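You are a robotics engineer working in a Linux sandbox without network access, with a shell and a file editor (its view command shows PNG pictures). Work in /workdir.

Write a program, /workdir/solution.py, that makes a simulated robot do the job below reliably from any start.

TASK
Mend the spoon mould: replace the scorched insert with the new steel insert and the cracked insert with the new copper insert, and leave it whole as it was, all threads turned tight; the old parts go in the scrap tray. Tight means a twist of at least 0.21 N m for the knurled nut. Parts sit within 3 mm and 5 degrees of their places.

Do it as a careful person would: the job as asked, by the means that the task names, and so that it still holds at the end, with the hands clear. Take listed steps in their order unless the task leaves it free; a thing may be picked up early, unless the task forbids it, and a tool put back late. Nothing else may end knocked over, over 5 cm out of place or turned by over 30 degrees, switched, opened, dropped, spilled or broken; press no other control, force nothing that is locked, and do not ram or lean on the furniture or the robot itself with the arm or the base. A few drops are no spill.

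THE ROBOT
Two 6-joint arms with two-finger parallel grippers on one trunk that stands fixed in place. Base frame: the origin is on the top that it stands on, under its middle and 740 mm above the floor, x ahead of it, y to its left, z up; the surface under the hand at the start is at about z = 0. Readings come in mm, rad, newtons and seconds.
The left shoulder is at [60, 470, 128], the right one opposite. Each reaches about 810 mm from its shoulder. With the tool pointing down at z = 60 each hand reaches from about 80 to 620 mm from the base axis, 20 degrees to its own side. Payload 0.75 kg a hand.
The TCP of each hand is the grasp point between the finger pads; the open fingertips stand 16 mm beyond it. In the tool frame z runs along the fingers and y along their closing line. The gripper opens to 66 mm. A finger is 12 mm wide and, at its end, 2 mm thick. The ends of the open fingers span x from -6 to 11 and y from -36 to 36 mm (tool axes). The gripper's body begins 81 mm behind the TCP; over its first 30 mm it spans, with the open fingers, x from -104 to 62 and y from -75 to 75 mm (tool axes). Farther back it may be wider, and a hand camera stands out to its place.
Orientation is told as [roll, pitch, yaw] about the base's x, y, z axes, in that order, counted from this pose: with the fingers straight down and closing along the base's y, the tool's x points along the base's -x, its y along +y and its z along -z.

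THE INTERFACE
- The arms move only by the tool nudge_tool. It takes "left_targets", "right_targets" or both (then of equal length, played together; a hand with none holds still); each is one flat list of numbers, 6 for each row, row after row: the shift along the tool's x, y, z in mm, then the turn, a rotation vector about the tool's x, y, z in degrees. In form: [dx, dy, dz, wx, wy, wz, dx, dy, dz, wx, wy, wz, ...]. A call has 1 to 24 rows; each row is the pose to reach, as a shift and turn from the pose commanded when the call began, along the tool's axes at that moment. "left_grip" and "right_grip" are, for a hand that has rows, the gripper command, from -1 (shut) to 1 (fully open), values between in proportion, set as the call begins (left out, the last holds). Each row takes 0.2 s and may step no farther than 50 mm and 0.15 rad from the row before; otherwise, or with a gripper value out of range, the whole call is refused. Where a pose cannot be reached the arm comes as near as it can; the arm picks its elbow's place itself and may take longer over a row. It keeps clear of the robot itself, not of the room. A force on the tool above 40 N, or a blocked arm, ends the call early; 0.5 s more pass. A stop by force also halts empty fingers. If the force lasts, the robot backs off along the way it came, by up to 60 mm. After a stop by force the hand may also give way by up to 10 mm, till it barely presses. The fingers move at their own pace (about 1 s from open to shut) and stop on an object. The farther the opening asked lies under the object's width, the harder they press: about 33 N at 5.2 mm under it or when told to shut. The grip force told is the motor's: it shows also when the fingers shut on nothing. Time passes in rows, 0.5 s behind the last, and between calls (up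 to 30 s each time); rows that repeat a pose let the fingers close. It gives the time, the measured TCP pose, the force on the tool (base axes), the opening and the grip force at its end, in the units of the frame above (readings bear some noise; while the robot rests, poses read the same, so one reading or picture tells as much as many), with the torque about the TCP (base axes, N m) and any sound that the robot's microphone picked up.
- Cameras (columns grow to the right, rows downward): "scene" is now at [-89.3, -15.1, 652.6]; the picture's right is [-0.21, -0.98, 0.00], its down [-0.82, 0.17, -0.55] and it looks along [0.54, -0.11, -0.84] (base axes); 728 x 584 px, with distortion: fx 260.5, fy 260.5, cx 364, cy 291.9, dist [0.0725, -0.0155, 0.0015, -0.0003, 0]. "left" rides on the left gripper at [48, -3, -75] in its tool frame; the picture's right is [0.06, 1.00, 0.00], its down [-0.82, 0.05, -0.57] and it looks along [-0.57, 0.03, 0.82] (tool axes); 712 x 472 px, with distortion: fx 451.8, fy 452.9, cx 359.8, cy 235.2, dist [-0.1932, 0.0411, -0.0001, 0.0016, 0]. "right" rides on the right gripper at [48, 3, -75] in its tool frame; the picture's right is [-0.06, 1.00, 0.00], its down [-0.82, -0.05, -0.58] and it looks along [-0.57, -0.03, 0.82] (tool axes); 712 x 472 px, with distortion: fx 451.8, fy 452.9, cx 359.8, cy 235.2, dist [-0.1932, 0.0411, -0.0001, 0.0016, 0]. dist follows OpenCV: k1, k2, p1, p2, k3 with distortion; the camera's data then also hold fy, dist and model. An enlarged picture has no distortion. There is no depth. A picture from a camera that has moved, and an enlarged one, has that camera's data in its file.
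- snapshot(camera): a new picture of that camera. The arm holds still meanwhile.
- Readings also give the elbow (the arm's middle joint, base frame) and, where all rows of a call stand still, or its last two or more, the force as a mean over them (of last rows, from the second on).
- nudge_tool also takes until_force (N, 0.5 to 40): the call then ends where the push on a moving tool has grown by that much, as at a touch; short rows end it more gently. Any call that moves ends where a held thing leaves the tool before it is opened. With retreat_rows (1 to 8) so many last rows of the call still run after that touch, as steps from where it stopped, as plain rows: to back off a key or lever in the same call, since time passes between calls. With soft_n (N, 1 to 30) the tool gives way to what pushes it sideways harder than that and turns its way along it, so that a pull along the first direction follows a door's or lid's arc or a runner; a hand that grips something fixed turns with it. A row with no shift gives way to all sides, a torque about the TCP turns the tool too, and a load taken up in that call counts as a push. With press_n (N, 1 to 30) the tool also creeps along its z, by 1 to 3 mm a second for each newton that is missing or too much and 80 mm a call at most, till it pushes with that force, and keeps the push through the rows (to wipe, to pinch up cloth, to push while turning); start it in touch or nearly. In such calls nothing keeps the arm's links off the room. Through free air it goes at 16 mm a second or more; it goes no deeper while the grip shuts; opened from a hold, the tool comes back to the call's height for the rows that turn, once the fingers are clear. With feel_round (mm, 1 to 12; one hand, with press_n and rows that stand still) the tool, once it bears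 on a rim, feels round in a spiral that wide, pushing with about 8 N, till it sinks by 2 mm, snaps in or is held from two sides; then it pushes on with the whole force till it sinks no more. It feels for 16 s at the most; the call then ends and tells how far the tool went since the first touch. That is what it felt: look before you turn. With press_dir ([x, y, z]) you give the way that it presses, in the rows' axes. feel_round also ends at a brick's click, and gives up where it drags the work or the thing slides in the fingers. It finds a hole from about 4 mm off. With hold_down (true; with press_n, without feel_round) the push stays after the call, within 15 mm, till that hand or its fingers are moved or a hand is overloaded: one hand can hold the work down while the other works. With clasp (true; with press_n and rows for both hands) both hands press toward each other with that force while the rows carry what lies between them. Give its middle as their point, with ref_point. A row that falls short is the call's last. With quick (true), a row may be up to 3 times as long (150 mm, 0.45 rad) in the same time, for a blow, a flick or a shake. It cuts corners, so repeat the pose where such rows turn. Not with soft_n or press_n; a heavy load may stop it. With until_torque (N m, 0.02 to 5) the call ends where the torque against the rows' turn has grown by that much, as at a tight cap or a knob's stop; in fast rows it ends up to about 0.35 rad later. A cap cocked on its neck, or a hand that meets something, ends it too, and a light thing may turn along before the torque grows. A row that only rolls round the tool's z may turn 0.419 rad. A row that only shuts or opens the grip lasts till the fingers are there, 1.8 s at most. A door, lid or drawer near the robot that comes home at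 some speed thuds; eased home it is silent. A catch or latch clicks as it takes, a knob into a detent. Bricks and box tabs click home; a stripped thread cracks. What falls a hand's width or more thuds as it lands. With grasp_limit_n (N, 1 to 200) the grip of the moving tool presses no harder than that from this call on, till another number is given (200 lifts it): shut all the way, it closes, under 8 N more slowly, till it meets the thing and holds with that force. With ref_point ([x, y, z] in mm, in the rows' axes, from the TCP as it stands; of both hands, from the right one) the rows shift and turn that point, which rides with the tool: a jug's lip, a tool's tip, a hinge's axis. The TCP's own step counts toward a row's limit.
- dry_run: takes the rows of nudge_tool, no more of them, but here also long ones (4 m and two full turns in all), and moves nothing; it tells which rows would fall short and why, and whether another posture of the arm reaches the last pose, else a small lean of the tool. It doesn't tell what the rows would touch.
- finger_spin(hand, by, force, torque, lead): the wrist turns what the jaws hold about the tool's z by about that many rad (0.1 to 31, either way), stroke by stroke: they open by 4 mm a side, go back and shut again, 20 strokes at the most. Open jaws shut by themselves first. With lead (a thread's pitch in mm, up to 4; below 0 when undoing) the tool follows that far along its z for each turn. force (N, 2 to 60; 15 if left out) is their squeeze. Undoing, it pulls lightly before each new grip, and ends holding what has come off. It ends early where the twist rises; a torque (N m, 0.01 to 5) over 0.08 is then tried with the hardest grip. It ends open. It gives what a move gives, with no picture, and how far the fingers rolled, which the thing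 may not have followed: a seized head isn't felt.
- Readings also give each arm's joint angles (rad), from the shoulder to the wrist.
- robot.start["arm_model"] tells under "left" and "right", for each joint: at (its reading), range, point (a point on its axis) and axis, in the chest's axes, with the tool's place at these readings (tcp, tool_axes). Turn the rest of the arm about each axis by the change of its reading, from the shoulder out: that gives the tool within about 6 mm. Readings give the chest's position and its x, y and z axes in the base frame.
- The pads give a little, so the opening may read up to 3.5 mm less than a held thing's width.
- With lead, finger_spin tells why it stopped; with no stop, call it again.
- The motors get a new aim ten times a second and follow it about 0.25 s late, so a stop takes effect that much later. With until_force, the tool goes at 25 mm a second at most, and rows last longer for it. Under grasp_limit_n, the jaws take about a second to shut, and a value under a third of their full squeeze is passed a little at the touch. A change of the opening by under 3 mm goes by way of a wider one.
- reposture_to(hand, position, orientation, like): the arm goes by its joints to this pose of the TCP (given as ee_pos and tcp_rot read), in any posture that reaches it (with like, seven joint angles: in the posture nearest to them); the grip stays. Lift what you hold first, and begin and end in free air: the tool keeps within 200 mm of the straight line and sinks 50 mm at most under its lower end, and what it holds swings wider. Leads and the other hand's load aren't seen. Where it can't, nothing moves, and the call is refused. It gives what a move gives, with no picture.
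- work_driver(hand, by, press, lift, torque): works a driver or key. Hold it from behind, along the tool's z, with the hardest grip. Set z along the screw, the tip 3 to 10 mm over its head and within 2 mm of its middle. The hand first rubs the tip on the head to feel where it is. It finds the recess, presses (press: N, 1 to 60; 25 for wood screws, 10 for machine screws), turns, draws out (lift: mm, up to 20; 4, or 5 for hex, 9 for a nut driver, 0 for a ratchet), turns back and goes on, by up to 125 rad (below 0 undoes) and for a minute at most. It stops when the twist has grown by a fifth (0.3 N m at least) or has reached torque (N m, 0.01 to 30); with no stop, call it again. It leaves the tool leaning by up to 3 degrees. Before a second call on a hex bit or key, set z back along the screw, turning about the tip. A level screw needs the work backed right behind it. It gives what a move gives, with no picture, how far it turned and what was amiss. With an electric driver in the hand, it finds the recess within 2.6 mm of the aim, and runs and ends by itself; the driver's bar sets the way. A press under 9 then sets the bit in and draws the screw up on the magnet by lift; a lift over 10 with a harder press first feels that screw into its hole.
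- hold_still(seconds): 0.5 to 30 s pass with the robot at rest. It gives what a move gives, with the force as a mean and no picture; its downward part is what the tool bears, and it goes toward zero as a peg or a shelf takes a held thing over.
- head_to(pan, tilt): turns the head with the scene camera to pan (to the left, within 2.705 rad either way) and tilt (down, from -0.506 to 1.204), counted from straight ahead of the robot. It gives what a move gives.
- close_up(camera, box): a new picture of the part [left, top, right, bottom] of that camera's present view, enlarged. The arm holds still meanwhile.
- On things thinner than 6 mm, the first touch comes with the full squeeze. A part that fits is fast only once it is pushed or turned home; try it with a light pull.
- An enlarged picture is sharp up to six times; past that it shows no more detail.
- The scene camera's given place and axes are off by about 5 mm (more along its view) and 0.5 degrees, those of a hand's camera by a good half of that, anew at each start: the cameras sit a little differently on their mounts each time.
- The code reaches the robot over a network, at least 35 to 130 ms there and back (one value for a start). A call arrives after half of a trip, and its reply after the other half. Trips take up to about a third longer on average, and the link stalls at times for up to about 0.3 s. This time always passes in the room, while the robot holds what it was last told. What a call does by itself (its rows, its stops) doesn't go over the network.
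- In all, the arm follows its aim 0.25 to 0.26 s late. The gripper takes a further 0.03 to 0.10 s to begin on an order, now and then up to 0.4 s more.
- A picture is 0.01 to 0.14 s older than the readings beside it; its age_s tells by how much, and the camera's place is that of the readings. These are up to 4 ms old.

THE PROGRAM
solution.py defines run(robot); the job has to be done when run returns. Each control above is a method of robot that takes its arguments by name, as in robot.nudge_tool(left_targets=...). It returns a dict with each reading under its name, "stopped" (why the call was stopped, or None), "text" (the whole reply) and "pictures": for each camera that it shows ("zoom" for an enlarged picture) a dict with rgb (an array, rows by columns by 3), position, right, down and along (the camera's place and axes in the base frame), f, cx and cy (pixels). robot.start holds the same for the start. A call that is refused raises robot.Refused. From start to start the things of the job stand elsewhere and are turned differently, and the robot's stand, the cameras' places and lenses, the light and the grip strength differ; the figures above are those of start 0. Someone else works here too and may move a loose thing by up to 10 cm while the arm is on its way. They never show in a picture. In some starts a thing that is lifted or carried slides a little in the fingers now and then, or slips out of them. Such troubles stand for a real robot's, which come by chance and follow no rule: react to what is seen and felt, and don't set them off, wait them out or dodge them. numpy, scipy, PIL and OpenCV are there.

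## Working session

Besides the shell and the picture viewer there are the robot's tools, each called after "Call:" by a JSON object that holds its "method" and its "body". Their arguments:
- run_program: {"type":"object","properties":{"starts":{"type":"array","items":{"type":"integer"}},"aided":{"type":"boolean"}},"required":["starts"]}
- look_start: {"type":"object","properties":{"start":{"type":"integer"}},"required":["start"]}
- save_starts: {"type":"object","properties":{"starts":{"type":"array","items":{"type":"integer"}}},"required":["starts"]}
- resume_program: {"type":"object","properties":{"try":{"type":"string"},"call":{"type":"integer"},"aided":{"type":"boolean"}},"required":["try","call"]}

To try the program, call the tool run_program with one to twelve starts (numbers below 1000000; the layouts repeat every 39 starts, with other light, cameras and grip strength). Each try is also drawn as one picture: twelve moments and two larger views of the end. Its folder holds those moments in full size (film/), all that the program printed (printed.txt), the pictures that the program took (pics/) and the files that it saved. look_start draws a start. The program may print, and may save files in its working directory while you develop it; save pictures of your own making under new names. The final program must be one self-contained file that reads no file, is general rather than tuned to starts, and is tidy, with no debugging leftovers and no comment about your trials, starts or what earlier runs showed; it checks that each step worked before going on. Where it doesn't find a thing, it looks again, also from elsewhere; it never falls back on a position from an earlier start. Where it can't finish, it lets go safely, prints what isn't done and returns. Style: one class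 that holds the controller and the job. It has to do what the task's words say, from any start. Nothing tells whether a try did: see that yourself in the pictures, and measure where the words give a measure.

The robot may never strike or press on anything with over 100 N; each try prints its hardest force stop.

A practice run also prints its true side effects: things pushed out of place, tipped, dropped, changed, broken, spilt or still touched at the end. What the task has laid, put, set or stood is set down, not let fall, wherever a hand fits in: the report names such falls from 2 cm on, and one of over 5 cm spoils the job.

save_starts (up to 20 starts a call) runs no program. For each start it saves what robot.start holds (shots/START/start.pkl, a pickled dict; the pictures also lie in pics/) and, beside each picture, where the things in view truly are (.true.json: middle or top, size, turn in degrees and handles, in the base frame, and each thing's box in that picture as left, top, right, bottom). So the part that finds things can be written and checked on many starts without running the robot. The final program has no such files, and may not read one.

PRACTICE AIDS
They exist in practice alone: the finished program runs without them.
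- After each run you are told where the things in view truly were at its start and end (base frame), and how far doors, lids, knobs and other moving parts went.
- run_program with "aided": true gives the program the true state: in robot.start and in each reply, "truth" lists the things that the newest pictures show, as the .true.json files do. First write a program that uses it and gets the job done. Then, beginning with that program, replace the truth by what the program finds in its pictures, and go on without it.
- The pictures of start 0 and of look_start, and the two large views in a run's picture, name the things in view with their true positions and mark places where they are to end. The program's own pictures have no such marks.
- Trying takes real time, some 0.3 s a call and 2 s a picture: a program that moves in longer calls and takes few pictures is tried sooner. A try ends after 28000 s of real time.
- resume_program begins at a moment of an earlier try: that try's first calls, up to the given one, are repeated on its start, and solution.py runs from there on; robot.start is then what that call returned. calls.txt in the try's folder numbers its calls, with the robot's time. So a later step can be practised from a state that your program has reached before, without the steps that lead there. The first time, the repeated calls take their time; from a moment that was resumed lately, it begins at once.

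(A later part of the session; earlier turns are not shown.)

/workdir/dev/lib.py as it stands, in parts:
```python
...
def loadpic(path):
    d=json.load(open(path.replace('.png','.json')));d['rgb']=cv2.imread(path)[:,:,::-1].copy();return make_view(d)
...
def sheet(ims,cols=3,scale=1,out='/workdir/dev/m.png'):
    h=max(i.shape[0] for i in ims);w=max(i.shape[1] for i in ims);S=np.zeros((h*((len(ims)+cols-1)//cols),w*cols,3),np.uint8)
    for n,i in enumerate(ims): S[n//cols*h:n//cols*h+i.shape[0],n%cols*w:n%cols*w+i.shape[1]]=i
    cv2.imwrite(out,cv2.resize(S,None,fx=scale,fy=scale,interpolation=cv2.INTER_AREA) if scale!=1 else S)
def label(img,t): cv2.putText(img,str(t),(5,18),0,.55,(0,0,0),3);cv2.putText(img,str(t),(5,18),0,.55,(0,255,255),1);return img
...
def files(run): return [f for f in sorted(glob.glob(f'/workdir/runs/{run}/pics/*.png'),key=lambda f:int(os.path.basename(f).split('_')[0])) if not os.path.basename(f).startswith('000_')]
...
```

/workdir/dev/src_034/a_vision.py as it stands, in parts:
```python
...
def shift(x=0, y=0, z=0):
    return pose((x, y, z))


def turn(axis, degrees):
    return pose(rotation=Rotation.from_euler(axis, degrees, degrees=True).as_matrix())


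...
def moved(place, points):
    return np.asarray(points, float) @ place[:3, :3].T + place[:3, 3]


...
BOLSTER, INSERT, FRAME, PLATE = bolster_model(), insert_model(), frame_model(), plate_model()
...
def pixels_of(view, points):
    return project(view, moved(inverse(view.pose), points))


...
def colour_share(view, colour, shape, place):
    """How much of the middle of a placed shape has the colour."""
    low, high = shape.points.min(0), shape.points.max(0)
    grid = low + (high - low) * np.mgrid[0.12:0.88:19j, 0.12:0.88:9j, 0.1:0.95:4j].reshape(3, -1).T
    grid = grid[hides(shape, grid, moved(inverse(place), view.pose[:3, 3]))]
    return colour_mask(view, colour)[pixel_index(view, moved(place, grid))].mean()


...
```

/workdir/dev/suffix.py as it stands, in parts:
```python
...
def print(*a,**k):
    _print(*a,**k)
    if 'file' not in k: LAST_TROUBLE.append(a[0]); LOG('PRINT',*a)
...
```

Call:
{"method": "run_program", "body": {"starts": [20,21,22,23,24,25,26,27,28,29,30,31]}}

```text
start 20: the program ran to its end; ended at 1345 s after 1057 calls; force stops 0; side effects: none; picture: runs/034_start20/film.png
truly, at the start (base frame, mm): mould bolster middle [275.0, -82.0, 45.0], turned -93.0 degrees; steel insert middle [343.0, 205.0, 15.0], turned -90.0 degrees; copper insert middle [379.0, -19.0, 17.0], turned 120.0 degrees; retainer frame middle [275.0, -82.0, 43.0], turned -93.0 degrees; sprue plate middle [275.0, -82.0, 63.0], turned -93.0 degrees; knurled nut middle [281.0, 20.0, 75.0], turned -93.0 degrees; knurled nut middle [269.0, -184.0, 75.0], turned -93.0 degrees; mould scrap top [286.0, -362.0, 10.0], turned -91.0 degrees; scrap tray middle [286.0, -362.0, 21.0], turned -91.0 degrees; red spoon case middle [367.0, 350.0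, 10.0], turned 178.0 degrees; yellow spoon case middle [488.0, 310.0, 10.0], turned -174.0 degrees; service board middle [292.0, -127.0, 3.0], turned -91.0 degrees; mould leaflet middle [554.0, -189.0, 133.0], turned -83.0 degrees; green spoon case middle [627.0, 410.0, 10.0], turned 172.0 degrees
truly, at the end (base frame, mm): mould bolster middle [275.0, -82.0, 45.0], turned -93.0 degrees; retainer frame middle [275.0, -81.0, 43.0], turned -93.0 degrees; sprue plate middle [275.0, -82.0, 63.0], turned -93.0 degrees; knurled nut middle [281.0, 20.0, 75.0], turned -8.0 degrees; knurled nut middle [269.0, -184.0, 75.0], turned -80.0 degrees; scorched insert middle [253.0, -361.0, 21.0], turned -91.0 degrees; cracked insert middle [317.0, -361.0, 21.0], turned -91.0 degrees; mould scrap top [286.0, -362.0, 10.0], turned -91.0 degrees; scrap tray middle [286.0, -362.0, 21.0], turned -91.0 degrees; red spoon case middle [367.0, 350.0, 10.0], turned 178.0 degrees; yellow spoon case middle [488.0, 310.0, 10.0], turned -174.0 degrees; blue t-shirt middle [331.0, -700.0, 22.0], its own corners (two of the hem, then the upper outer ends) [[491.0, -810.0, 40.0], [221.0, -801.0, 34.0], [174.0, -678.0, 20.0], [469.0, -654.0, 36.0]], the middle of its top edge [297.0, -576.0, 44.0], 23% lying open; laundry basket middle [335.0, -700.0, 25.0], turned -90.0 degrees; service board middle [292.0, -127.0, 3.0], turned -91.0 degrees; mould leaflet middle [554.0, -189.0, 133.0], turned -83.0 degrees; green spoon case middle [627.0, 410.0, 10.0], turned 172.0 degrees
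While taking off the retainer frame: the right arm was stopped in row 12 (right hand): the held thing left the tool; the commanded pose is now the measured one.
While fitting the steel insert: the right arm was stopped in row 1 (right hand): the held thing left the tool; the commanded pose is now the measured one.
The mould is mended.

start 21: the program ran to its end; ended at 1129 s after 823 calls; force stops 0; side effects: none; picture: runs/034_start21/film.png
truly, at the start (base frame, mm): mould bolster middle [328.0, -167.0, 45.0], turned -82.0 degrees; steel insert middle [352.0, 99.0, 17.0], turned -41.0 degrees; copper insert middle [222.0, -76.0, 17.0], turned -80.0 degrees; retainer frame middle [328.0, -167.0, 43.0], turned -82.0 degrees; sprue plate middle [328.0, -167.0, 63.0], turned -82.0 degrees; knurled nut middle [314.0, -66.0, 75.0], turned -82.0 degrees; knurled nut middle [342.0, -268.0, 75.0], turned -82.0 degrees; mould scrap top [313.0, -380.0, 10.0], turned -89.0 degrees; scrap tray middle [313.0, -380.0, 21.0], turned -89.0 degrees; red spoon case middle [367.0, 350.0, 10.0], turned 178.0 degrees; mould leaflet middle [540.0, -152.0, 133.0], turned -95.0 degrees; yellow spoon case middle [488.0, 310.0, 10.0], turned -174.0 degrees; service board middle [310.0, -145.0, 3.0], turned -89.0 degrees; blue t-shirt middle [331.0, -701.0, 22.0], its own corners (two of the hem, then the upper outer ends) [[490.0, -810.0, 40.0], [221.0, -801.0, 34.0], [174.0, -678.0, 20.0], [469.0, -655.0, 36.0]], the middle of its top edge [296.0, -576.0, 44.0], 23% lying open; laundry basket middle [335.0, -700.0, 25.0], turned -90.0 degrees
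truly, at the end (base frame, mm): mould bolster middle [328.0, -167.0, 45.0], turned -82.0 degrees; steel insert middle [322.0, -124.0, 39.0], turned -82.0 degrees; copper insert middle [334.0, -209.0, 39.0], turned -82.0 degrees; retainer frame middle [328.0, -166.0, 43.0], turned -82.0 degrees; sprue plate middle [327.0, -167.0, 63.0], turned -82.0 degrees; knurled nut middle [313.0, -66.0, 75.0], turned -58.0 degrees; knurled nut middle [342.0, -268.0, 75.0], turned -88.0 degrees; scorched insert middle [280.0, -380.0, 21.0], turned -89.0 degrees; cracked insert middle [347.0, -378.0, 21.0], turned -89.0 degrees; mould scrap top [313.0, -380.0, 10.0], turned -89.0 degrees; scrap tray middle [313.0, -380.0, 21.0], turned -89.0 degrees; red spoon case middle [367.0, 350.0, 10.0], turned 178.0 degrees; yellow spoon case middle [488.0, 310.0, 10.0], turned -174.0 degrees; blue t-shirt middle [331.0, -701.0, 22.0], its own corners (two of the hem, then the upper outer ends) [[490.0, -810.0, 40.0], [221.0, -801.0, 34.0], [174.0, -678.0, 20.0], [469.0, -655.0, 36.0]], the middle of its top edge [296.0, -576.0, 44.0], 23% lying open; laundry basket middle [335.0, -700.0, 25.0], turned -90.0 degrees; service board middle [310.0, -145.0, 3.0], turned -89.0 degrees
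The mould is mended.

start 22: the program ran to its end; ended at 1310 s after 922 calls; force stops 0; side effects: none; picture: runs/034_start22/film.png
truly, at the start (base frame, mm): mould bolster middle [315.0, -158.0, 45.0], turned -83.0 degrees; steel insert middle [202.0, 110.0, 15.0], turned 93.0 degrees; copper insert middle [383.0, 95.0, 17.0], turned -63.0 degrees; retainer frame middle [315.0, -159.0, 43.0], turned -83.0 degrees; sprue plate middle [315.0, -159.0, 63.0], turned -83.0 degrees; knurled nut middle [302.0, -57.0, 75.0], turned -83.0 degrees; knurled nut middle [328.0, -260.0, 75.0], turned -83.0 degrees; mould scrap top [314.0, -371.0, 10.0], turned -90.0 degrees; scrap tray middle [314.0, -371.0, 21.0], turned -90.0 degrees; red spoon case middle [367.0, 350.0, 10.0], turned 178.0 degrees; yellow spoon case middle [488.0, 310.0, 10.0], turned -174.0 degrees; green spoon case middle [627.0, 410.0, 10.0], turned 172.0 degrees; service board middle [312.0, -136.0, 3.0], turned -90.0 degrees; mould leaflet middle [555.0, -117.0, 133.0], turned -87.0 degrees; blue t-shirt middle [331.0, -701.0, 22.0], its own corners (two of the hem, then the upper outer ends) [[490.0, -810.0, 40.0], [221.0, -801.0, 34.0], [174.0, -678.0, 20.0], [469.0, -655.0, 36.0]], the middle of its top edge [296.0, -576.0, 44.0], 23% lying open; laundry basket middle [335.0, -700.0, 25.0], turned -90.0 degrees
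truly, at the end (base frame, mm): mould bolster middle [314.0, -159.0, 45.0], turned -83.0 degrees; steel insert middle [309.0, -117.0, 39.0], turned -83.0 degrees; copper insert middle [320.0, -202.0, 39.0], turned -83.0 degrees; retainer frame middle [314.0, -160.0, 43.0], turned -83.0 degrees; sprue plate middle [314.0, -159.0, 63.0], turned -83.0 degrees; knurled nut middle [301.0, -58.0, 75.0], turned 133.0 degrees; knurled nut middle [327.0, -260.0, 75.0], turned -76.0 degrees; scorched insert middle [280.0, -372.0, 21.0], turned -90.0 degrees; cracked insert middle [344.0, -369.0, 21.0], turned -90.0 degrees; mould scrap top [314.0, -371.0, 10.0], turned -90.0 degrees; scrap tray middle [314.0, -371.0, 21.0], turned -90.0 degrees; red spoon case middle [367.0, 350.0, 10.0], turned 178.0 degrees; yellow spoon case middle [488.0, 310.0, 10.0], turned -174.0 degrees; blue t-shirt middle [331.0, -701.0, 22.0], its own corners (two of the hem, then the upper outer ends) [[490.0, -810.0, 40.0], [221.0, -801.0, 34.0], [174.0, -678.0, 20.0], [469.0, -655.0, 36.0]], the middle of its top edge [296.0, -576.0, 44.0], 23% lying open; laundry basket middle [335.0, -700.0, 25.0], turned -90.0 degrees; service board middle [312.0, -136.0, 3.0], turned -90.0 degrees
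While fitting the retainer frame: the right arm was stopped in row 4 (right hand): the held thing left the tool; the commanded pose is now the measured one.
While fitting the sprue plate: the right arm was stopped in row 9 (right hand): the held thing left the tool; the commanded pose is now the measured one.
The mould is mended.

start 23: the program ran to its end; ended at 1567 s after 1178 calls; force stops 0; side effects: none; picture: runs/034_start23/film.png
truly, at the start (base frame, mm): mould bolster middle [269.0, -146.0, 45.0], turned -82.0 degrees; steel insert middle [138.0, 140.0, 15.0], turned 119.0 degrees; copper insert middle [373.0, 42.0, 16.0], turned -97.0 degrees; retainer frame middle [269.0, -146.0, 43.0], turned -82.0 degrees; sprue plate middle [269.0, -146.0, 63.0], turned -82.0 degrees; knurled nut middle [255.0, -45.0, 75.0], turned -82.0 degrees; knurled nut middle [284.0, -247.0, 75.0], turned -82.0 degrees; mould scrap top [304.0, -351.0, 10.0], turned -85.0 degrees; scrap tray middle [304.0, -351.0, 21.0], turned -85.0 degrees; red spoon case middle [367.0, 350.0, 10.0], turned 178.0 degrees; yellow spoon case middle [488.0, 310.0, 10.0], turned -174.0 degrees; green spoon case middle [627.0, 410.0, 10.0], turned 172.0 degrees; service board middle [281.0, -117.0, 3.0], turned -85.0 degrees; mould leaflet middle [545.0, -177.0, 133.0], turned -84.0 degrees; blue t-shirt middle [331.0, -700.0, 22.0], its own corners (two of the hem, then the upper outer ends) [[491.0, -810.0, 40.0], [221.0, -801.0, 34.0], [174.0, -678.0, 20.0], [469.0, -654.0, 36.0]], the middle of its top edge [297.0, -576.0, 44.0], 23% lying open; laundry basket middle [335.0, -700.0, 25.0], turned -90.0 degrees
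truly, at the end (base frame, mm): mould bolster middle [270.0, -145.0, 45.0], turned -82.0 degrees; steel insert middle [264.0, -102.0, 39.0], turned -82.0 degrees; copper insert middle [277.0, -187.0, 39.0], turned -82.0 degrees; retainer frame middle [270.0, -144.0, 43.0], turned -82.0 degrees; sprue plate middle [270.0, -144.0, 63.0], turned -82.0 degrees; knurled nut middle [255.0, -44.0, 75.0], turned 18.0 degrees; knurled nut middle [285.0, -246.0, 75.0], turned 29.0 degrees; scorched insert middle [272.0, -352.0, 21.0], turned -84.0 degrees; cracked insert middle [336.0, -345.0, 21.0], turned -84.0 degrees; mould scrap top [305.0, -350.0, 10.0], turned -85.0 degrees; scrap tray middle [305.0, -350.0, 21.0], turned -85.0 degrees; red spoon case middle [367.0, 350.0, 10.0], turned 178.0 degrees; yellow spoon case middle [488.0, 310.0, 10.0], turned -174.0 degrees; blue t-shirt middle [331.0, -700.0, 22.0], its own corners (two of the hem, then the upper outer ends) [[491.0, -810.0, 40.0], [221.0, -801.0, 34.0], [174.0, -678.0, 20.0], [469.0, -654.0, 36.0]], the middle of its top edge [297.0, -576.0, 44.0], 23% lying open; laundry basket middle [335.0, -700.0, 25.0], turned -90.0 degrees; mould leaflet middle [545.0, -177.0, 133.0], turned -84.0 degrees
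While taking off the sprue plate: the right arm was stopped in row 16 (right hand): the held thing left the tool; the commanded pose is now the measured one.
While fitting the right nut: the right nut is not where it was.
The mould is mended.

start 24: the program ran to its end; ended at 1206 s after 969 calls; force stops 0; side effects: none; picture: runs/034_start24/film.png
truly, at the start (base frame, mm): mould bolster middle [284.0, -157.0, 45.0], turned -89.0 degrees; steel insert middle [175.0, -40.0, 16.0], turned -70.0 degrees; copper insert middle [349.0, 28.0, 17.0], turned 76.0 degrees; retainer frame middle [284.0, -157.0, 43.0], turned -89.0 degrees; sprue plate middle [284.0, -157.0, 63.0], turned -89.0 degrees; knurled nut middle [283.0, -55.0, 75.0], turned -89.0 degrees; knurled nut middle [285.0, -259.0, 75.0], turned -89.0 degrees; mould scrap top [281.0, -419.0, 10.0], turned -90.0 degrees; scrap tray middle [281.0, -419.0, 21.0], turned -90.0 degrees; red spoon case middle [367.0, 350.0, 10.0], turned 178.0 degrees; yellow spoon case middle [488.0, 310.0, 10.0], turned -174.0 degrees; mould leaflet middle [534.0, -230.0, 133.0], turned -92.0 degrees; green spoon case middle [627.0, 410.0, 10.0], turned 172.0 degrees; service board middle [282.0, -184.0, 3.0], turned -90.0 degrees; blue t-shirt middle [331.0, -701.0, 22.0], its own corners (two of the hem, then the upper outer ends) [[490.0, -810.0, 40.0], [221.0, -801.0, 34.0], [174.0, -678.0, 20.0], [469.0, -655.0, 36.0]], the middle of its top edge [296.0, -576.0, 44.0], 23% lying open; laundry basket middle [335.0, -700.0, 25.0], turned -90.0 degrees
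truly, at the end (base frame, mm): mould bolster middle [284.0, -156.0, 45.0], turned -89.0 degrees; steel insert middle [284.0, -112.0, 39.0], turned -89.0 degrees; copper insert middle [285.0, -199.0, 39.0], turned -89.0 degrees; retainer frame middle [285.0, -155.0, 43.0], turned -89.0 degrees; sprue plate middle [285.0, -155.0, 63.0], turned -89.0 degrees; knurled nut middle [283.0, -54.0, 75.0], turned -7.0 degrees; knurled nut middle [285.0, -258.0, 75.0], turned -102.0 degrees; scorched insert middle [248.0, -417.0, 21.0], turned -90.0 degrees; cracked insert middle [315.0, -418.0, 21.0], turned -90.0 degrees; mould scrap top [282.0, -417.0, 10.0], turned -90.0 degrees; scrap tray middle [282.0, -417.0, 21.0], turned -90.0 degrees; red spoon case middle [367.0, 350.0, 10.0], turned 178.0 degrees; yellow spoon case middle [488.0, 310.0, 10.0], turned -174.0 degrees; mould leaflet middle [534.0, -230.0, 133.0], turned -92.0 degrees; service board middle [283.0, -183.0, 3.0], turned -90.0 degrees; blue t-shirt middle [331.0, -701.0, 22.0], its own corners (two of the hem, then the upper outer ends) [[490.0, -810.0, 40.0], [221.0, -801.0, 34.0], [174.0, -678.0, 20.0], [469.0, -655.0, 36.0]], the middle of its top edge [296.0, -576.0, 44.0], 23% lying open
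The mould is mended.

start 25: the program ran to its end; ended at 1256 s after 906 calls; force stops 0; side effects: none; picture: runs/034_start25/film.png
truly, at the start (base frame, mm): mould bolster middle [294.0, -120.0, 45.0], turned -88.0 degrees; steel insert middle [222.0, 89.0, 17.0], turned 26.0 degrees; copper insert middle [349.0, 60.0, 17.0], turned -90.0 degrees; retainer frame middle [294.0, -120.0, 43.0], turned -88.0 degrees; sprue plate middle [294.0, -120.0, 63.0], turned -88.0 degrees; knurled nut middle [291.0, -18.0, 75.0], turned -88.0 degrees; knurled nut middle [298.0, -221.0, 75.0], turned -88.0 degrees; mould scrap top [339.0, -345.0, 10.0], turned 103.0 degrees; scrap tray middle [339.0, -345.0, 21.0], turned 103.0 degrees; red spoon case middle [367.0, 350.0, 10.0], turned 178.0 degrees; yellow spoon case middle [488.0, 310.0, 10.0], turned -174.0 degrees; mould leaflet middle [556.0, -134.0, 133.0], turned -89.0 degrees; green spoon case middle [627.0, 410.0, 10.0], turned 172.0 degrees; service board middle [302.0, -150.0, 3.0], turned -90.0 degrees; blue t-shirt middle [331.0, -700.0, 22.0], its own corners (two of the hem, then the upper outer ends) [[491.0, -810.0, 40.0], [221.0, -801.0, 34.0], [174.0, -678.0, 20.0], [469.0, -654.0, 36.0]], the middle of its top edge [297.0, -576.0, 44.0], 23% lying open; laundry basket middle [335.0, -700.0, 25.0], turned -90.0 degrees
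truly, at the end (base frame, mm): mould bolster middle [295.0, -119.0, 45.0], turned -88.0 degrees; steel insert middle [293.0, -76.0, 39.0], turned -88.0 degrees; copper insert middle [296.0, -162.0, 39.0], turned -88.0 degrees; retainer frame middle [295.0, -119.0, 43.0], turned -88.0 degrees; sprue plate middle [295.0, -119.0, 63.0], turned -88.0 degrees; knurled nut middle [291.0, -17.0, 75.0], turned 61.0 degrees; knurled nut middle [298.0, -221.0, 75.0], turned 146.0 degrees; scorched insert middle [307.0, -352.0, 21.0], turned -77.0 degrees; cracked insert middle [369.0, -338.0, 21.0], turned -77.0 degrees; mould scrap top [340.0, -345.0, 10.0], turned 103.0 degrees; scrap tray middle [340.0, -345.0, 21.0], turned 103.0 degrees; red spoon case middle [367.0, 350.0, 10.0], turned 178.0 degrees; yellow spoon case middle [488.0, 310.0, 10.0], turned -174.0 degrees; blue t-shirt middle [331.0, -700.0, 22.0], its own corners (two of the hem, then the upper outer ends) [[491.0, -810.0, 40.0], [221.0, -801.0, 34.0], [174.0, -678.0, 20.0], [469.0, -654.0, 36.0]], the middle of its top edge [297.0, -576.0, 44.0], 23% lying open; laundry basket middle [335.0, -700.0, 25.0], turned -90.0 degrees; service board middle [302.0, -150.0, 3.0], turned -90.0 degrees
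While fitting the steel insert: the steel insert is not where it was.
The mould is mended.

start 26: the program ran to its end; ended at 1154 s after 836 calls; force stops 0; side effects: none; picture: runs/034_start26/film.png
truly, at the start (base frame, mm): mould bolster middle [281.0, -150.0, 45.0], turned -78.0 degrees; steel insert middle [162.0, 123.0, 15.0], turned 103.0 degrees; copper insert middle [379.0, 141.0, 16.0], turned -21.0 degrees; retainer frame middle [281.0, -150.0, 43.0], turned -78.0 degrees; sprue plate middle [281.0, -150.0, 63.0], turned -78.0 degrees; knurled nut middle [261.0, -50.0, 75.0], turned -78.0 degrees; knurled nut middle [302.0, -250.0, 75.0], turned -78.0 degrees; mould scrap top [290.0, -406.0, 10.0], turned -88.0 degrees; scrap tray middle [290.0, -406.0, 21.0], turned -88.0 degrees; red spoon case middle [367.0, 350.0, 10.0], turned 178.0 degrees; yellow spoon case middle [488.0, 310.0, 10.0], turned -174.0 degrees; green spoon case middle [627.0, 410.0, 10.0], turned 172.0 degrees; blue t-shirt middle [331.0, -701.0, 22.0], its own corners (two of the hem, then the upper outer ends) [[490.0, -810.0, 40.0], [221.0, -801.0, 34.0], [174.0, -678.0, 20.0], [469.0, -655.0, 36.0]], the middle of its top edge [296.0, -576.0, 44.0], 23% lying open; laundry basket middle [335.0, -700.0, 25.0], turned -90.0 degrees; service board middle [284.0, -171.0, 3.0], turned -88.0 degrees; mould leaflet middle [545.0, -137.0, 133.0], turned -99.0 degrees
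truly, at the end (base frame, mm): mould bolster middle [282.0, -149.0, 45.0], turned -78.0 degrees; copper insert middle [291.0, -192.0, 39.0], turned -78.0 degrees; retainer frame middle [283.0, -149.0, 43.0], turned -78.0 degrees; sprue plate middle [283.0, -149.0, 63.0], turned -78.0 degrees; knurled nut middle [261.0, -50.0, 75.0], turned 43.0 degrees; knurled nut middle [303.0, -249.0, 75.0], turned -77.0 degrees; scorched insert middle [258.0, -407.0, 21.0], turned -88.0 degrees; cracked insert middle [323.0, -406.0, 21.0], turned -89.0 degrees; mould scrap top [291.0, -406.0, 10.0], turned -88.0 degrees; scrap tray middle [291.0, -406.0, 21.0], turned -88.0 degrees; red spoon case middle [367.0, 350.0, 10.0], turned 178.0 degrees; yellow spoon case middle [488.0, 310.0, 10.0], turned -174.0 degrees; blue t-shirt middle [331.0, -701.0, 22.0], its own corners (two of the hem, then the upper outer ends) [[490.0, -810.0, 40.0], [221.0, -801.0, 34.0], [174.0, -678.0, 20.0], [469.0, -655.0, 36.0]], the middle of its top edge [296.0, -576.0, 44.0], 23% lying open; laundry basket middle [335.0, -700.0, 25.0], turned -90.0 degrees; service board middle [284.0, -171.0, 3.0], turned -88.0 degrees; green spoon case middle [627.0, 410.0, 10.0], turned 172.0 degrees
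While fitting the sprue plate: the sprue plate has slipped out.
The mould is mended.

start 27: the program ran to its end; ended at 1131 s after 839 calls; force stops 0; side effects: none; picture: runs/034_start27/film.png
truly, at the start (base frame, mm): mould bolster middle [308.0, -117.0, 45.0], turned -83.0 degrees; steel insert middle [198.0, 100.0, 17.0], turned -93.0 degrees; copper insert middle [375.0, 111.0, 17.0], turned -121.0 degrees; retainer frame middle [308.0, -117.0, 43.0], turned -83.0 degrees; sprue plate middle [308.0, -117.0, 63.0], turned -83.0 degrees; knurled nut middle [296.0, -16.0, 75.0], turned -83.0 degrees; knurled nut middle [320.0, -219.0, 75.0], turned -83.0 degrees; mould scrap top [321.0, -364.0, 10.0], turned -85.0 degrees; scrap tray middle [321.0, -364.0, 21.0], turned -85.0 degrees; red spoon case middle [367.0, 350.0, 10.0], turned 178.0 degrees; mould leaflet middle [557.0, -208.0, 133.0], turned -89.0 degrees; yellow spoon case middle [488.0, 310.0, 10.0], turned -174.0 degrees; green spoon case middle [627.0, 410.0, 10.0], turned 172.0 degrees; service board middle [302.0, -130.0, 3.0], turned -85.0 degrees; blue t-shirt middle [331.0, -700.0, 22.0], its own corners (two of the hem, then the upper outer ends) [[491.0, -810.0, 40.0], [221.0, -801.0, 34.0], [174.0, -678.0, 20.0], [469.0, -654.0, 36.0]], the middle of its top edge [297.0, -576.0, 44.0], 23% lying open; laundry basket middle [335.0, -700.0, 25.0], turned -90.0 degrees
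truly, at the end (base frame, mm): mould bolster middle [308.0, -116.0, 45.0], turned -83.0 degrees; steel insert middle [303.0, -73.0, 39.0], turned -83.0 degrees; copper insert middle [314.0, -158.0, 39.0], turned -83.0 degrees; retainer frame middle [308.0, -116.0, 43.0], turned -83.0 degrees; sprue plate middle [309.0, -116.0, 63.0], turned -83.0 degrees; knurled nut middle [296.0, -15.0, 75.0], turned -3.0 degrees; knurled nut middle [320.0, -217.0, 75.0], turned -16.0 degrees; scorched insert middle [287.0, -364.0, 21.0], turned -85.0 degrees; cracked insert middle [352.0, -361.0, 21.0], turned -85.0 degrees; mould scrap top [321.0, -363.0, 10.0], turned -85.0 degrees; scrap tray middle [321.0, -363.0, 21.0], turned -85.0 degrees; red spoon case middle [367.0, 350.0, 10.0], turned 178.0 degrees; yellow spoon case middle [488.0, 310.0, 10.0], turned -174.0 degrees; blue t-shirt middle [331.0, -700.0, 22.0], its own corners (two of the hem, then the upper outer ends) [[491.0, -810.0, 40.0], [221.0, -801.0, 34.0], [174.0, -678.0, 20.0], [469.0, -654.0, 36.0]], the middle of its top edge [297.0, -576.0, 44.0], 23% lying open; laundry basket middle [335.0, -700.0, 25.0], turned -90.0 degrees; mould leaflet middle [557.0, -208.0, 133.0], turned -89.0 degrees
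The mould is mended.

start 28: the program ran to its end; ended at 1226 s after 896 calls; force stops 0; side effects: none; picture: runs/034_start28/film.png
truly, at the start (base frame, mm): mould bolster middle [288.0, -67.0, 45.0], turned -84.0 degrees; steel insert middle [235.0, 124.0, 17.0], turned 142.0 degrees; copper insert middle [347.0, 144.0, 17.0], turned -52.0 degrees; retainer frame middle [288.0, -67.0, 43.0], turned -84.0 degrees; sprue plate middle [288.0, -67.0, 63.0], turned -84.0 degrees; knurled nut middle [278.0, 35.0, 75.0], turned -84.0 degrees; knurled nut middle [299.0, -168.0, 75.0], turned -84.0 degrees; mould scrap top [329.0, -344.0, 10.0], turned -87.0 degrees; scrap tray middle [329.0, -344.0, 21.0], turned -87.0 degrees; service board middle [318.0, -109.0, 3.0], turned -87.0 degrees; mould leaflet middle [549.0, -115.0, 133.0], turned -90.0 degrees; red spoon case middle [367.0, 350.0, 10.0], turned 178.0 degrees; yellow spoon case middle [488.0, 310.0, 10.0], turned -174.0 degrees
truly, at the end (base frame, mm): mould bolster middle [288.0, -66.0, 45.0], turned -84.0 degrees; retainer frame middle [289.0, -65.0, 43.0], turned -84.0 degrees; sprue plate middle [289.0, -65.0, 63.0], turned -84.0 degrees; knurled nut middle [278.0, 36.0, 75.0], turned -44.0 degrees; knurled nut middle [298.0, -167.0, 75.0], turned -88.0 degrees; scorched insert middle [295.0, -344.0, 21.0], turned -88.0 degrees; cracked insert middle [359.0, -342.0, 21.0], turned -88.0 degrees; mould scrap top [329.0, -343.0, 10.0], turned -87.0 degrees; scrap tray middle [329.0, -343.0, 21.0], turned -87.0 degrees; red spoon case middle [367.0, 350.0, 10.0], turned 178.0 degrees; yellow spoon case middle [488.0, 310.0, 10.0], turned -174.0 degrees; blue t-shirt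 middle [331.0, -700.0, 22.0], its own corners (two of the hem, then the upper outer ends) [[491.0, -810.0, 40.0], [221.0, -801.0, 34.0], [174.0, -678.0, 20.0], [469.0, -654.0, 36.0]], the middle of its top edge [297.0, -576.0, 44.0], 23% lying open; laundry basket middle [335.0, -700.0, 25.0], turned -90.0 degrees; green spoon case middle [627.0, 410.0, 10.0], turned 172.0 degrees; service board middle [318.0, -108.0, 3.0], turned -87.0 degrees; mould leaflet middle [549.0, -115.0, 133.0], turned -90.0 degrees
While fitting the steel insert: the steel insert is not where it was.
The mould is mended.

start 29: the program ran to its end; ended at 1222 s after 856 calls; force stops 0; side effects: none; picture: runs/034_start29/film.png
truly, at the start (base frame, mm): mould bolster middle [290.0, -96.0, 45.0], turned -90.0 degrees; steel insert middle [242.0, 173.0, 17.0], turned 93.0 degrees; copper insert middle [352.0, 141.0, 17.0], turned -62.0 degrees; retainer frame middle [290.0, -96.0, 43.0], turned -90.0 degrees; sprue plate middle [290.0, -96.0, 63.0], turned -90.0 degrees; knurled nut middle [290.0, 6.0, 75.0], turned -90.0 degrees; knurled nut middle [289.0, -198.0, 75.0], turned -90.0 degrees; mould scrap top [255.0, -355.0, 10.0], turned -90.0 degrees; service board middle [255.0, -120.0, 3.0], turned -90.0 degrees; mould leaflet middle [497.0, -140.0, 133.0], turned -91.0 degrees; scrap tray middle [255.0, -355.0, 21.0], turned -90.0 degrees; yellow spoon case middle [438.0, 310.0, 10.0], turned -174.0 degrees; red spoon case middle [317.0, 350.0, 10.0], turned 178.0 degrees; blue t-shirt middle [281.0, -701.0, 22.0], its own corners (two of the hem, then the upper outer ends) [[440.0, -810.0, 40.0], [171.0, -801.0, 34.0], [124.0, -678.0, 20.0], [419.0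, -655.0, 36.0]], the middle of its top edge [246.0, -576.0, 44.0], 23% lying open; laundry basket middle [285.0, -700.0, 25.0], turned -90.0 degrees
truly, at the end (base frame, mm): mould bolster middle [289.0, -95.0, 45.0], turned -90.0 degrees; retainer frame middle [290.0, -95.0, 43.0], turned -90.0 degrees; sprue plate middle [289.0, -96.0, 63.0], turned -90.0 degrees; knurled nut middle [290.0, 7.0, 75.0], turned 167.0 degrees; knurled nut middle [289.0, -197.0, 75.0], turned -174.0 degrees; scorched insert middle [222.0, -355.0, 21.0], turned -90.0 degrees; cracked insert middle [287.0, -354.0, 21.0], turned -90.0 degrees; mould scrap top [255.0, -354.0, 10.0], turned -90.0 degrees; scrap tray middle [255.0, -354.0, 21.0], turned -90.0 degrees; red spoon case middle [317.0, 350.0, 10.0], turned 178.0 degrees; yellow spoon case middle [438.0, 310.0, 10.0], turned -174.0 degrees; blue t-shirt middle [281.0, -701.0, 22.0], its own corners (two of the hem, then the upper outer ends) [[440.0, -810.0, 40.0], [171.0, -801.0, 34.0], [124.0, -678.0, 20.0], [419.0, -655.0, 36.0]], the middle of its top edge [246.0, -576.0, 44.0], 23% lying open; laundry basket middle [285.0, -700.0, 25.0], turned -90.0 degrees; green spoon case middle [577.0, 410.0, 10.0], turned 172.0 degrees; mould leaflet middle [497.0, -140.0, 133.0], turned -91.0 degrees; service board middle [254.0, -119.0, 3.0], turned -90.0 degrees
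The mould is mended.

start 30: the program ran to its end; ended at 1553 s after 1342 calls; force stops 0; side effects: none; picture: runs/034_start30/film.png
truly, at the start (base frame, mm): mould bolster middle [305.0, -188.0, 45.0], turned -96.0 degrees; steel insert middle [199.0, -66.0, 17.0], turned -81.0 degrees; copper insert middle [236.0, 85.0, 17.0], turned -78.0 degrees; retainer frame middle [305.0, -188.0, 43.0], turned -96.0 degrees; sprue plate middle [305.0, -188.0, 63.0], turned -96.0 degrees; knurled nut middle [316.0, -87.0, 75.0], turned -96.0 degrees; knurled nut middle [295.0, -290.0, 75.0], turned -96.0 degrees; mould scrap top [299.0, -417.0, 10.0], turned -88.0 degrees; scrap tray middle [299.0, -417.0, 21.0], turned -88.0 degrees; red spoon case middle [367.0, 350.0, 10.0], turned 178.0 degrees; yellow spoon case middle [488.0, 310.0, 10.0], turned -174.0 degrees; green spoon case middle [627.0, 410.0, 10.0], turned 172.0 degrees; blue t-shirt middle [331.0, -701.0, 22.0], its own corners (two of the hem, then the upper outer ends) [[490.0, -810.0, 40.0], [221.0, -801.0, 34.0], [174.0, -678.0, 20.0], [469.0, -655.0, 36.0]], the middle of its top edge [296.0, -576.0, 44.0], 23% lying open; service board middle [291.0, -182.0, 3.0], turned -88.0 degrees; laundry basket middle [335.0, -700.0, 25.0], turned -90.0 degrees; mould leaflet middle [553.0, -112.0, 133.0], turned -83.0 degrees
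truly, at the end (base frame, mm): mould bolster middle [306.0, -188.0, 45.0], turned -96.0 degrees; steel insert middle [310.0, -145.0, 39.0], turned -96.0 degrees; copper insert middle [301.0, -230.0, 39.0], turned -96.0 degrees; retainer frame middle [306.0, -187.0, 43.0], turned -96.0 degrees; sprue plate middle [306.0, -187.0, 63.0], turned -96.0 degrees; knurled nut middle [316.0, -86.0, 75.0], turned 56.0 degrees; knurled nut middle [295.0, -289.0, 75.0], turned -150.0 degrees; scorched insert middle [267.0, -418.0, 21.0], turned -88.0 degrees; cracked insert middle [332.0, -416.0, 21.0], turned -87.0 degrees; mould scrap top [300.0, -416.0, 10.0], turned -88.0 degrees; scrap tray middle [300.0, -416.0, 21.0], turned -88.0 degrees; red spoon case middle [367.0, 350.0, 10.0], turned 178.0 degrees; yellow spoon case middle [488.0, 310.0, 10.0], turned -174.0 degrees; service board middle [291.0, -181.0, 3.0], turned -88.0 degrees; blue t-shirt middle [331.0, -701.0, 22.0], its own corners (two of the hem, then the upper outer ends) [[490.0, -810.0, 40.0], [221.0, -801.0, 34.0], [174.0, -678.0, 20.0], [469.0, -655.0, 36.0]], the middle of its top edge [296.0, -576.0, 44.0], 23% lying open; laundry basket middle [335.0, -700.0, 25.0], turned -90.0 degrees
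While fitting the steel insert: the steel insert does not go into its seat.
While fitting the steel insert: the steel insert does not go into its seat.
The mould is mended.

start 31: the program ran to its end; ended at 1238 s after 948 calls; force stops 0; side effects: none; picture: runs/034_start31/film.png
truly, at the start (base frame, mm): mould bolster middle [314.0, -141.0, 45.0], turned -100.0 degrees; steel insert middle [158.0, 106.0, 11.0], turned -176.0 degrees; copper insert middle [361.0, 164.0, 17.0], turned -173.0 degrees; retainer frame middle [314.0, -141.0, 43.0], turned -100.0 degrees; sprue plate middle [314.0, -141.0, 63.0], turned -100.0 degrees; knurled nut middle [332.0, -40.0, 75.0], turned -100.0 degrees; knurled nut middle [295.0, -241.0, 75.0], turned -100.0 degrees; mould scrap top [328.0, -365.0, 10.0], turned -87.0 degrees; red spoon case middle [367.0, 400.0, 10.0], turned 178.0 degrees; scrap tray middle [328.0, -365.0, 21.0], turned -87.0 degrees; yellow spoon case middle [488.0, 360.0, 10.0], turned -174.0 degrees; blue t-shirt middle [331.0, -651.0, 22.0], its own corners (two of the hem, then the upper outer ends) [[490.0, -760.0, 40.0], [221.0, -751.0, 34.0], [174.0, -628.0, 20.0], [469.0, -605.0, 36.0]], the middle of its top edge [296.0, -526.0, 44.0], 23% lying open; laundry basket middle [335.0, -650.0, 25.0], turned -90.0 degrees; green spoon case middle [627.0, 460.0, 10.0], turned 172.0 degrees; service board middle [317.0, -130.0, 3.0], turned -87.0 degrees; mould leaflet middle [558.0, -72.0, 133.0], turned -93.0 degrees
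truly, at the end (base frame, mm): mould bolster middle [314.0, -140.0, 45.0], turned -101.0 degrees; retainer frame middle [315.0, -140.0, 43.0], turned -100.0 degrees; sprue plate middle [314.0, -140.0, 63.0], turned -100.0 degrees; knurled nut middle [333.0, -40.0, 75.0], turned 114.0 degrees; knurled nut middle [295.0, -240.0, 75.0], turned -178.0 degrees; scorched insert middle [296.0, -367.0, 21.0], turned -88.0 degrees; cracked insert middle [360.0, -364.0, 21.0], turned -87.0 degrees; mould scrap top [328.0, -364.0, 10.0], turned -87.0 degrees; scrap tray middle [328.0, -364.0, 21.0], turned -87.0 degrees; red spoon case middle [367.0, 400.0, 10.0], turned 178.0 degrees; yellow spoon case middle [488.0, 360.0, 10.0], turned -174.0 degrees; blue t-shirt middle [331.0, -651.0, 22.0], its own corners (two of the hem, then the upper outer ends) [[490.0, -760.0, 40.0], [221.0, -751.0, 34.0], [174.0, -628.0, 20.0], [469.0, -605.0, 36.0]], the middle of its top edge [296.0, -526.0, 44.0], 23% lying open; laundry basket middle [335.0, -650.0, 25.0], turned -90.0 degrees; service board middle [317.0, -130.0, 3.0], turned -87.0 degrees; green spoon case middle [627.0, 460.0, 10.0], turned 172.0 degrees
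While fitting the left nut: the left nut is not where it was.
The mould is mended.
```

```bash
cd /workdir; ls runs | grep 034; ls runs/034_start30; head -5 runs/034_start30/calls.txt | cut -c1-400; tail -12 runs/034_start30/calls.txt | cut -c1-300; ls runs/034_start30/pics | head -8; ls runs/034_start30/film; diff <(cat src/*.py) solution.py && echo same
```

```text
034_start20
034_start21
034_start22
034_start23
034_start24
034_start25
034_start26
034_start27
034_start28
034_start29
034_start30
034_start31
calls.txt
film
film.png
pics
printed.txt
solution.py
1 0.8 s reposture_to
2 2.8 s nudge_tool
3 2.9 s snapshot
4 4.4 s reposture_to
5 6.4 s nudge_tool
1331 1540.3 s nudge_tool
1332 1541.2 s nudge_tool
1333 1542.6 s nudge_tool
1334 1543.4 s reposture_to
1335 1546.8 s nudge_tool
1336 1546.9 s snapshot
1337 1551.5 s nudge_tool
1338 1551.5 s close_up
1339 1551.8 s close_up
1340 1552.2 s close_up
1341 1552.5 s close_up
1342 1553.0 s close_up
000_left.json
000_left.png
000_right.json
000_right.png
000_scene.json
000_scene.png
003_left.json
003_left.png
00_0s.png
01_58s.png
02_99s.png
03_169s.png
04_267s.png
05_371s.png
06_568s.png
07_737s.png
08_908s.png
09_1123s.png
10_1318s.png
11_1553s.png
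same
```

View /workdir/runs/034_start30/film.png

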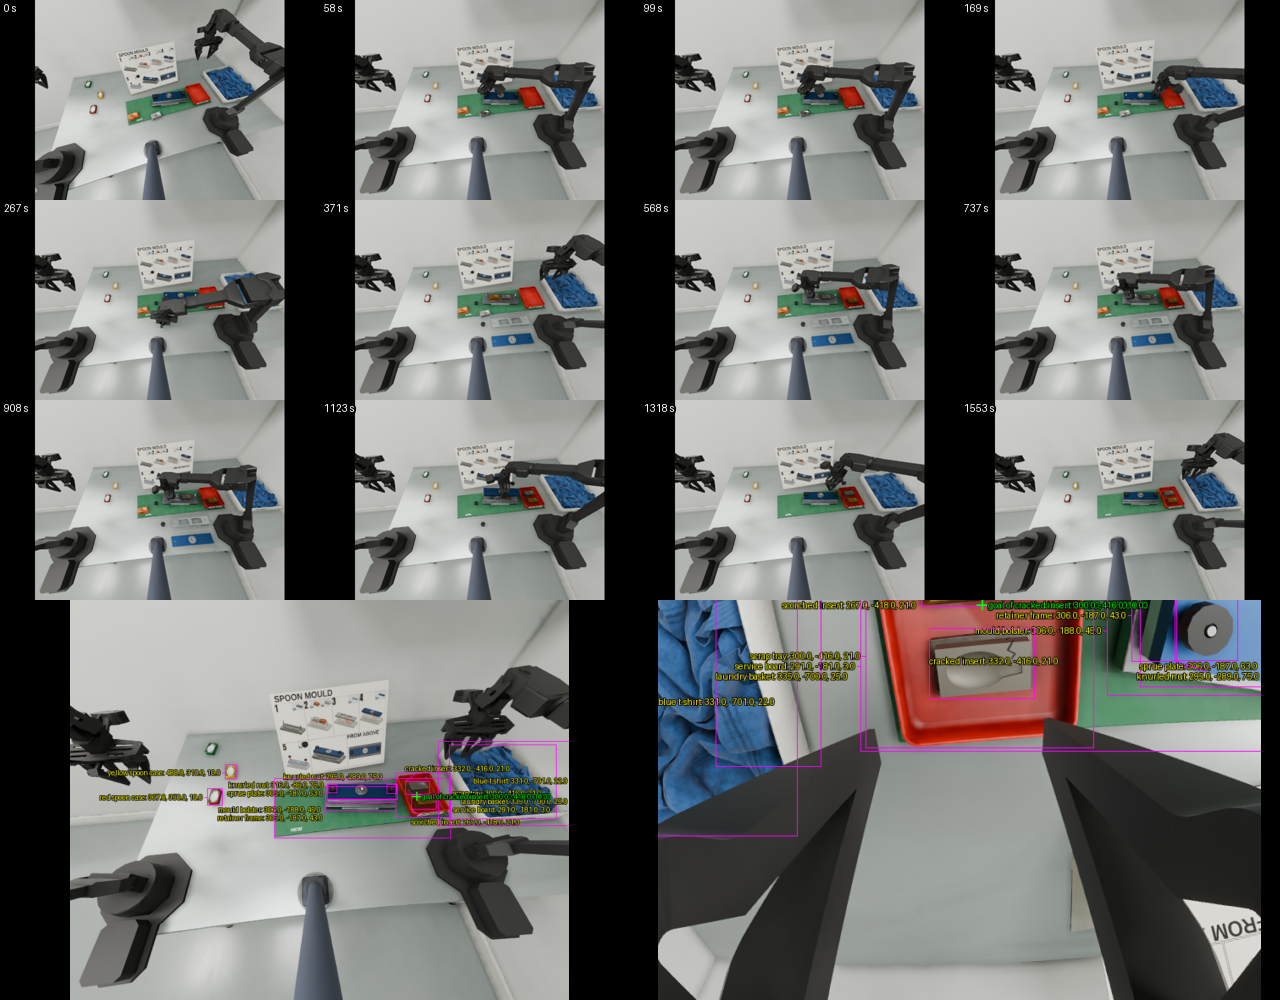

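```bash
cd /workdir; cat > dev/t43.py <<'EOF'
exec(open('/workdir/dev/lib.py').read())
M={20:(275,-82,-93),21:(328,-167,-82),22:(314,-159,-83),23:(270,-145,-82),24:(284,-156,-89),25:(295,-119,-88),26:(282,-149,-78),27:(308,-116,-83),28:(288,-66,-84),29:(289,-95,-90),30:(306,-188,-96),31:(314,-140,-101)}
ims=[]
for k,(x,y,a) in M.items():
    run=f'034_start{k}'; m=shift(x,y,6)@turn('z',a); got=None
    for f in [f for f in files(run) if 'zoom' in f]:
        v=loadpic(f); P=pixels_of(v,moved(m,[(0,0,40)]))[0]
        if np.abs(P-[v.width/2,v.height/2]).max()>90: continue
        r=colour_share(v,'copper',INSERT,m@shift(43,0,22)); l=colour_share(v,'brown',INSERT,m@shift(-43,0,22))
        if r>.35 and l<.2: got=got or (f,v,P)
    if not got: print(run,'none'); continue
    f,v,P=got; P=P.astype(int)
    ims.append(label(np.ascontiguousarray(v.rgb[max(0,P[1]-90):P[1]+90,max(0,P[0]-200):P[0]+200,::-1]),'%d %s'%(k,os.path.basename(f))))
sheet(ims,4,1)
EOF
python dev/t43.py; ls runs/034_start30/pics | grep png | sort -n | awk -F_ '$1>290 && $1<760' | tr '\n' ' '
```

```text
297_right.png 299_right.png 301_right.png 313_right.png 315_right.png 318_right.png 330_right.png 339_right.png 343_right.png 349_right.png 359_right.png 368_right.png 381_right.png 388_right.png 396_right.png 401_right.png 414_right.png 421_right.png 427_right.png 432_right.png 437_right.png 443_right.png 447_right.png 452_right.png 462_right.png 467_right.png 483_right.png 489_right.png 493_right.png 510_zoom.png 511_zoom.png 512_zoom.png 513_zoom.png 514_zoom.png 515_zoom.png 516_zoom.png 517_zoom.png 518_zoom.png 519_right.png 522_right.png 531_right.png 533_right.png 535_right.png 547_right.png 550_right.png 553_right.png 559_right.png 565_right.png 578_right.png 585_right.png 591_right.png 596_right.png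 605_right.png 612_right.png 622_right.png 628_right.png 635_right.png 643_right.png 653_right.png 660_right.png 664_right.png 673_right.png 680_right.png 686_right.png 690_right.png 698_right.png 704_right.png 712_right.png 719_right.png 735_zoom.png 736_zoom.png 737_zoom.png 738_zoom.png 739_zoom.png 740_zoom.png 741_zoom.png 742_zoom.png 743_zoom.png 744_right.png 748_right.png 757_right.png 
```

View /workdir/dev/m.png

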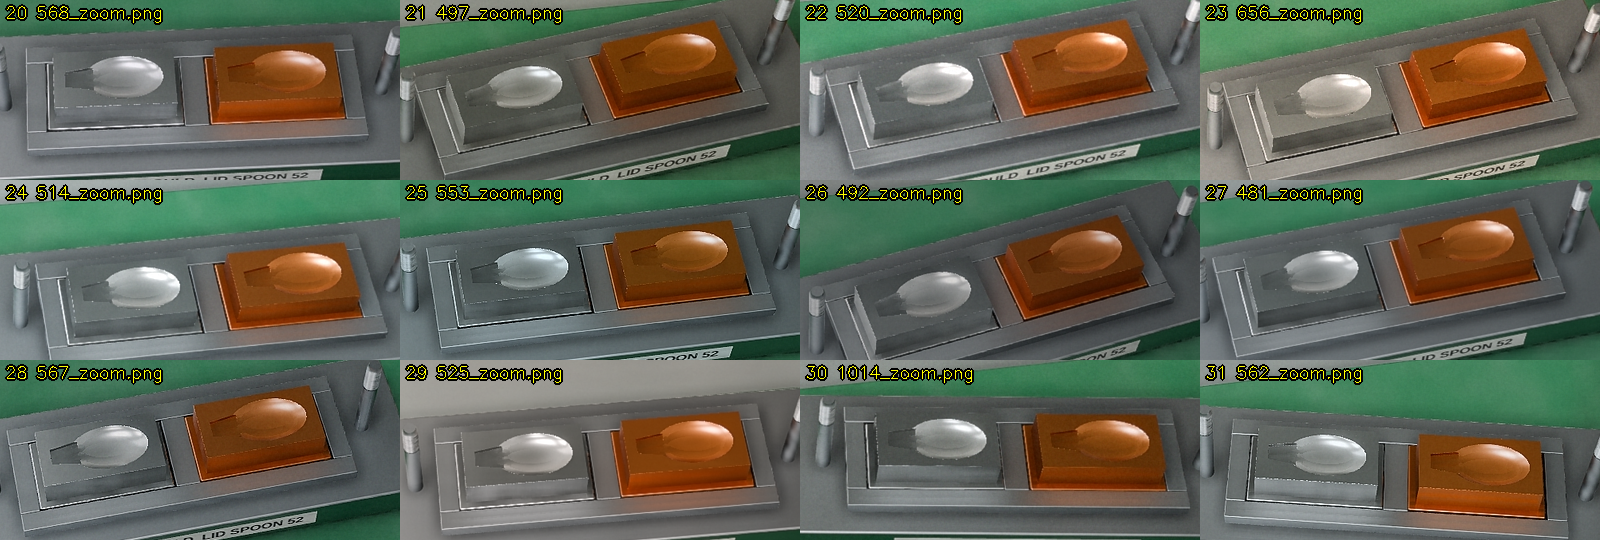

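```bash
cd /workdir; cat > dev/t44.py <<'EOF'
exec(open('/workdir/dev/lib.py').read())
run='034_start30'
ims=[label(cv2.imread(f'/workdir/runs/{run}/pics/{n}_right.png'),n) for n in (315,318,330,339,343,349,359,368,748)]
sheet(ims,3,.8)
EOF
python dev/t44.py; sed -n 312,372p runs/034_start30/calls.txt | awk '{printf "%s:%s:%s ",$1,$2,substr($4,1,2)}'; echo;  ls runs/034_start30/pics | grep png | sort -n | awk -F_ '$1>740 && $1<900' | tr '\n' ' '
```

```text
312:453.0:nu 313:454.0:nu 314:455.0:nu 315:456.0:nu 316:457.0:nu 317:458.0:nu 318:458.8:nu 319:459.8:nu 320:460.5:nu 321:460.6:sn 322:461.6:nu 323:462.4:nu 324:463.2:nu 325:464.0:nu 326:464.8:nu 327:465.7:nu 328:466.7:nu 329:466.8:sn 330:468.1:nu 331:469.1:nu 332:470.1:nu 333:471.1:nu 334:472.1:nu 335:473.1:nu 336:474.1:nu 337:475.1:nu 338:476.1:nu 339:476.9:nu 340:477.7:nu 341:478.5:nu 342:478.6:sn 343:479.5:nu 344:480.5:nu 345:481.3:nu 346:482.1:nu 347:482.9:nu 348:483.9:nu 349:484.0:sn 350:485.3:nu 351:486.3:nu 352:487.3:nu 353:488.1:nu 354:488.9:nu 355:489.6:nu 356:489.7:sn 357:490.8:nu 358:491.6:nu 359:492.4:nu 360:493.2:nu 361:493.2:sn 362:494.6:nu 363:495.5:nu 364:496.5:nu 365:497.5:nu 366:498.5:nu 367:499.5:nu 368:500.5:nu 369:501.5:nu 370:502.5:nu 371:503.3:nu 372:504.1:nu 
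741_zoom.png 742_zoom.png 743_zoom.png 744_right.png 748_right.png 757_right.png 760_right.png 762_right.png 774_right.png 778_right.png 781_right.png 790_right.png 796_right.png 801_right.png 808_right.png 814_right.png 820_right.png 827_right.png 835_right.png 844_right.png 851_right.png 856_right.png 861_right.png 873_right.png 881_right.png 889_right.png 897_right.png 
```

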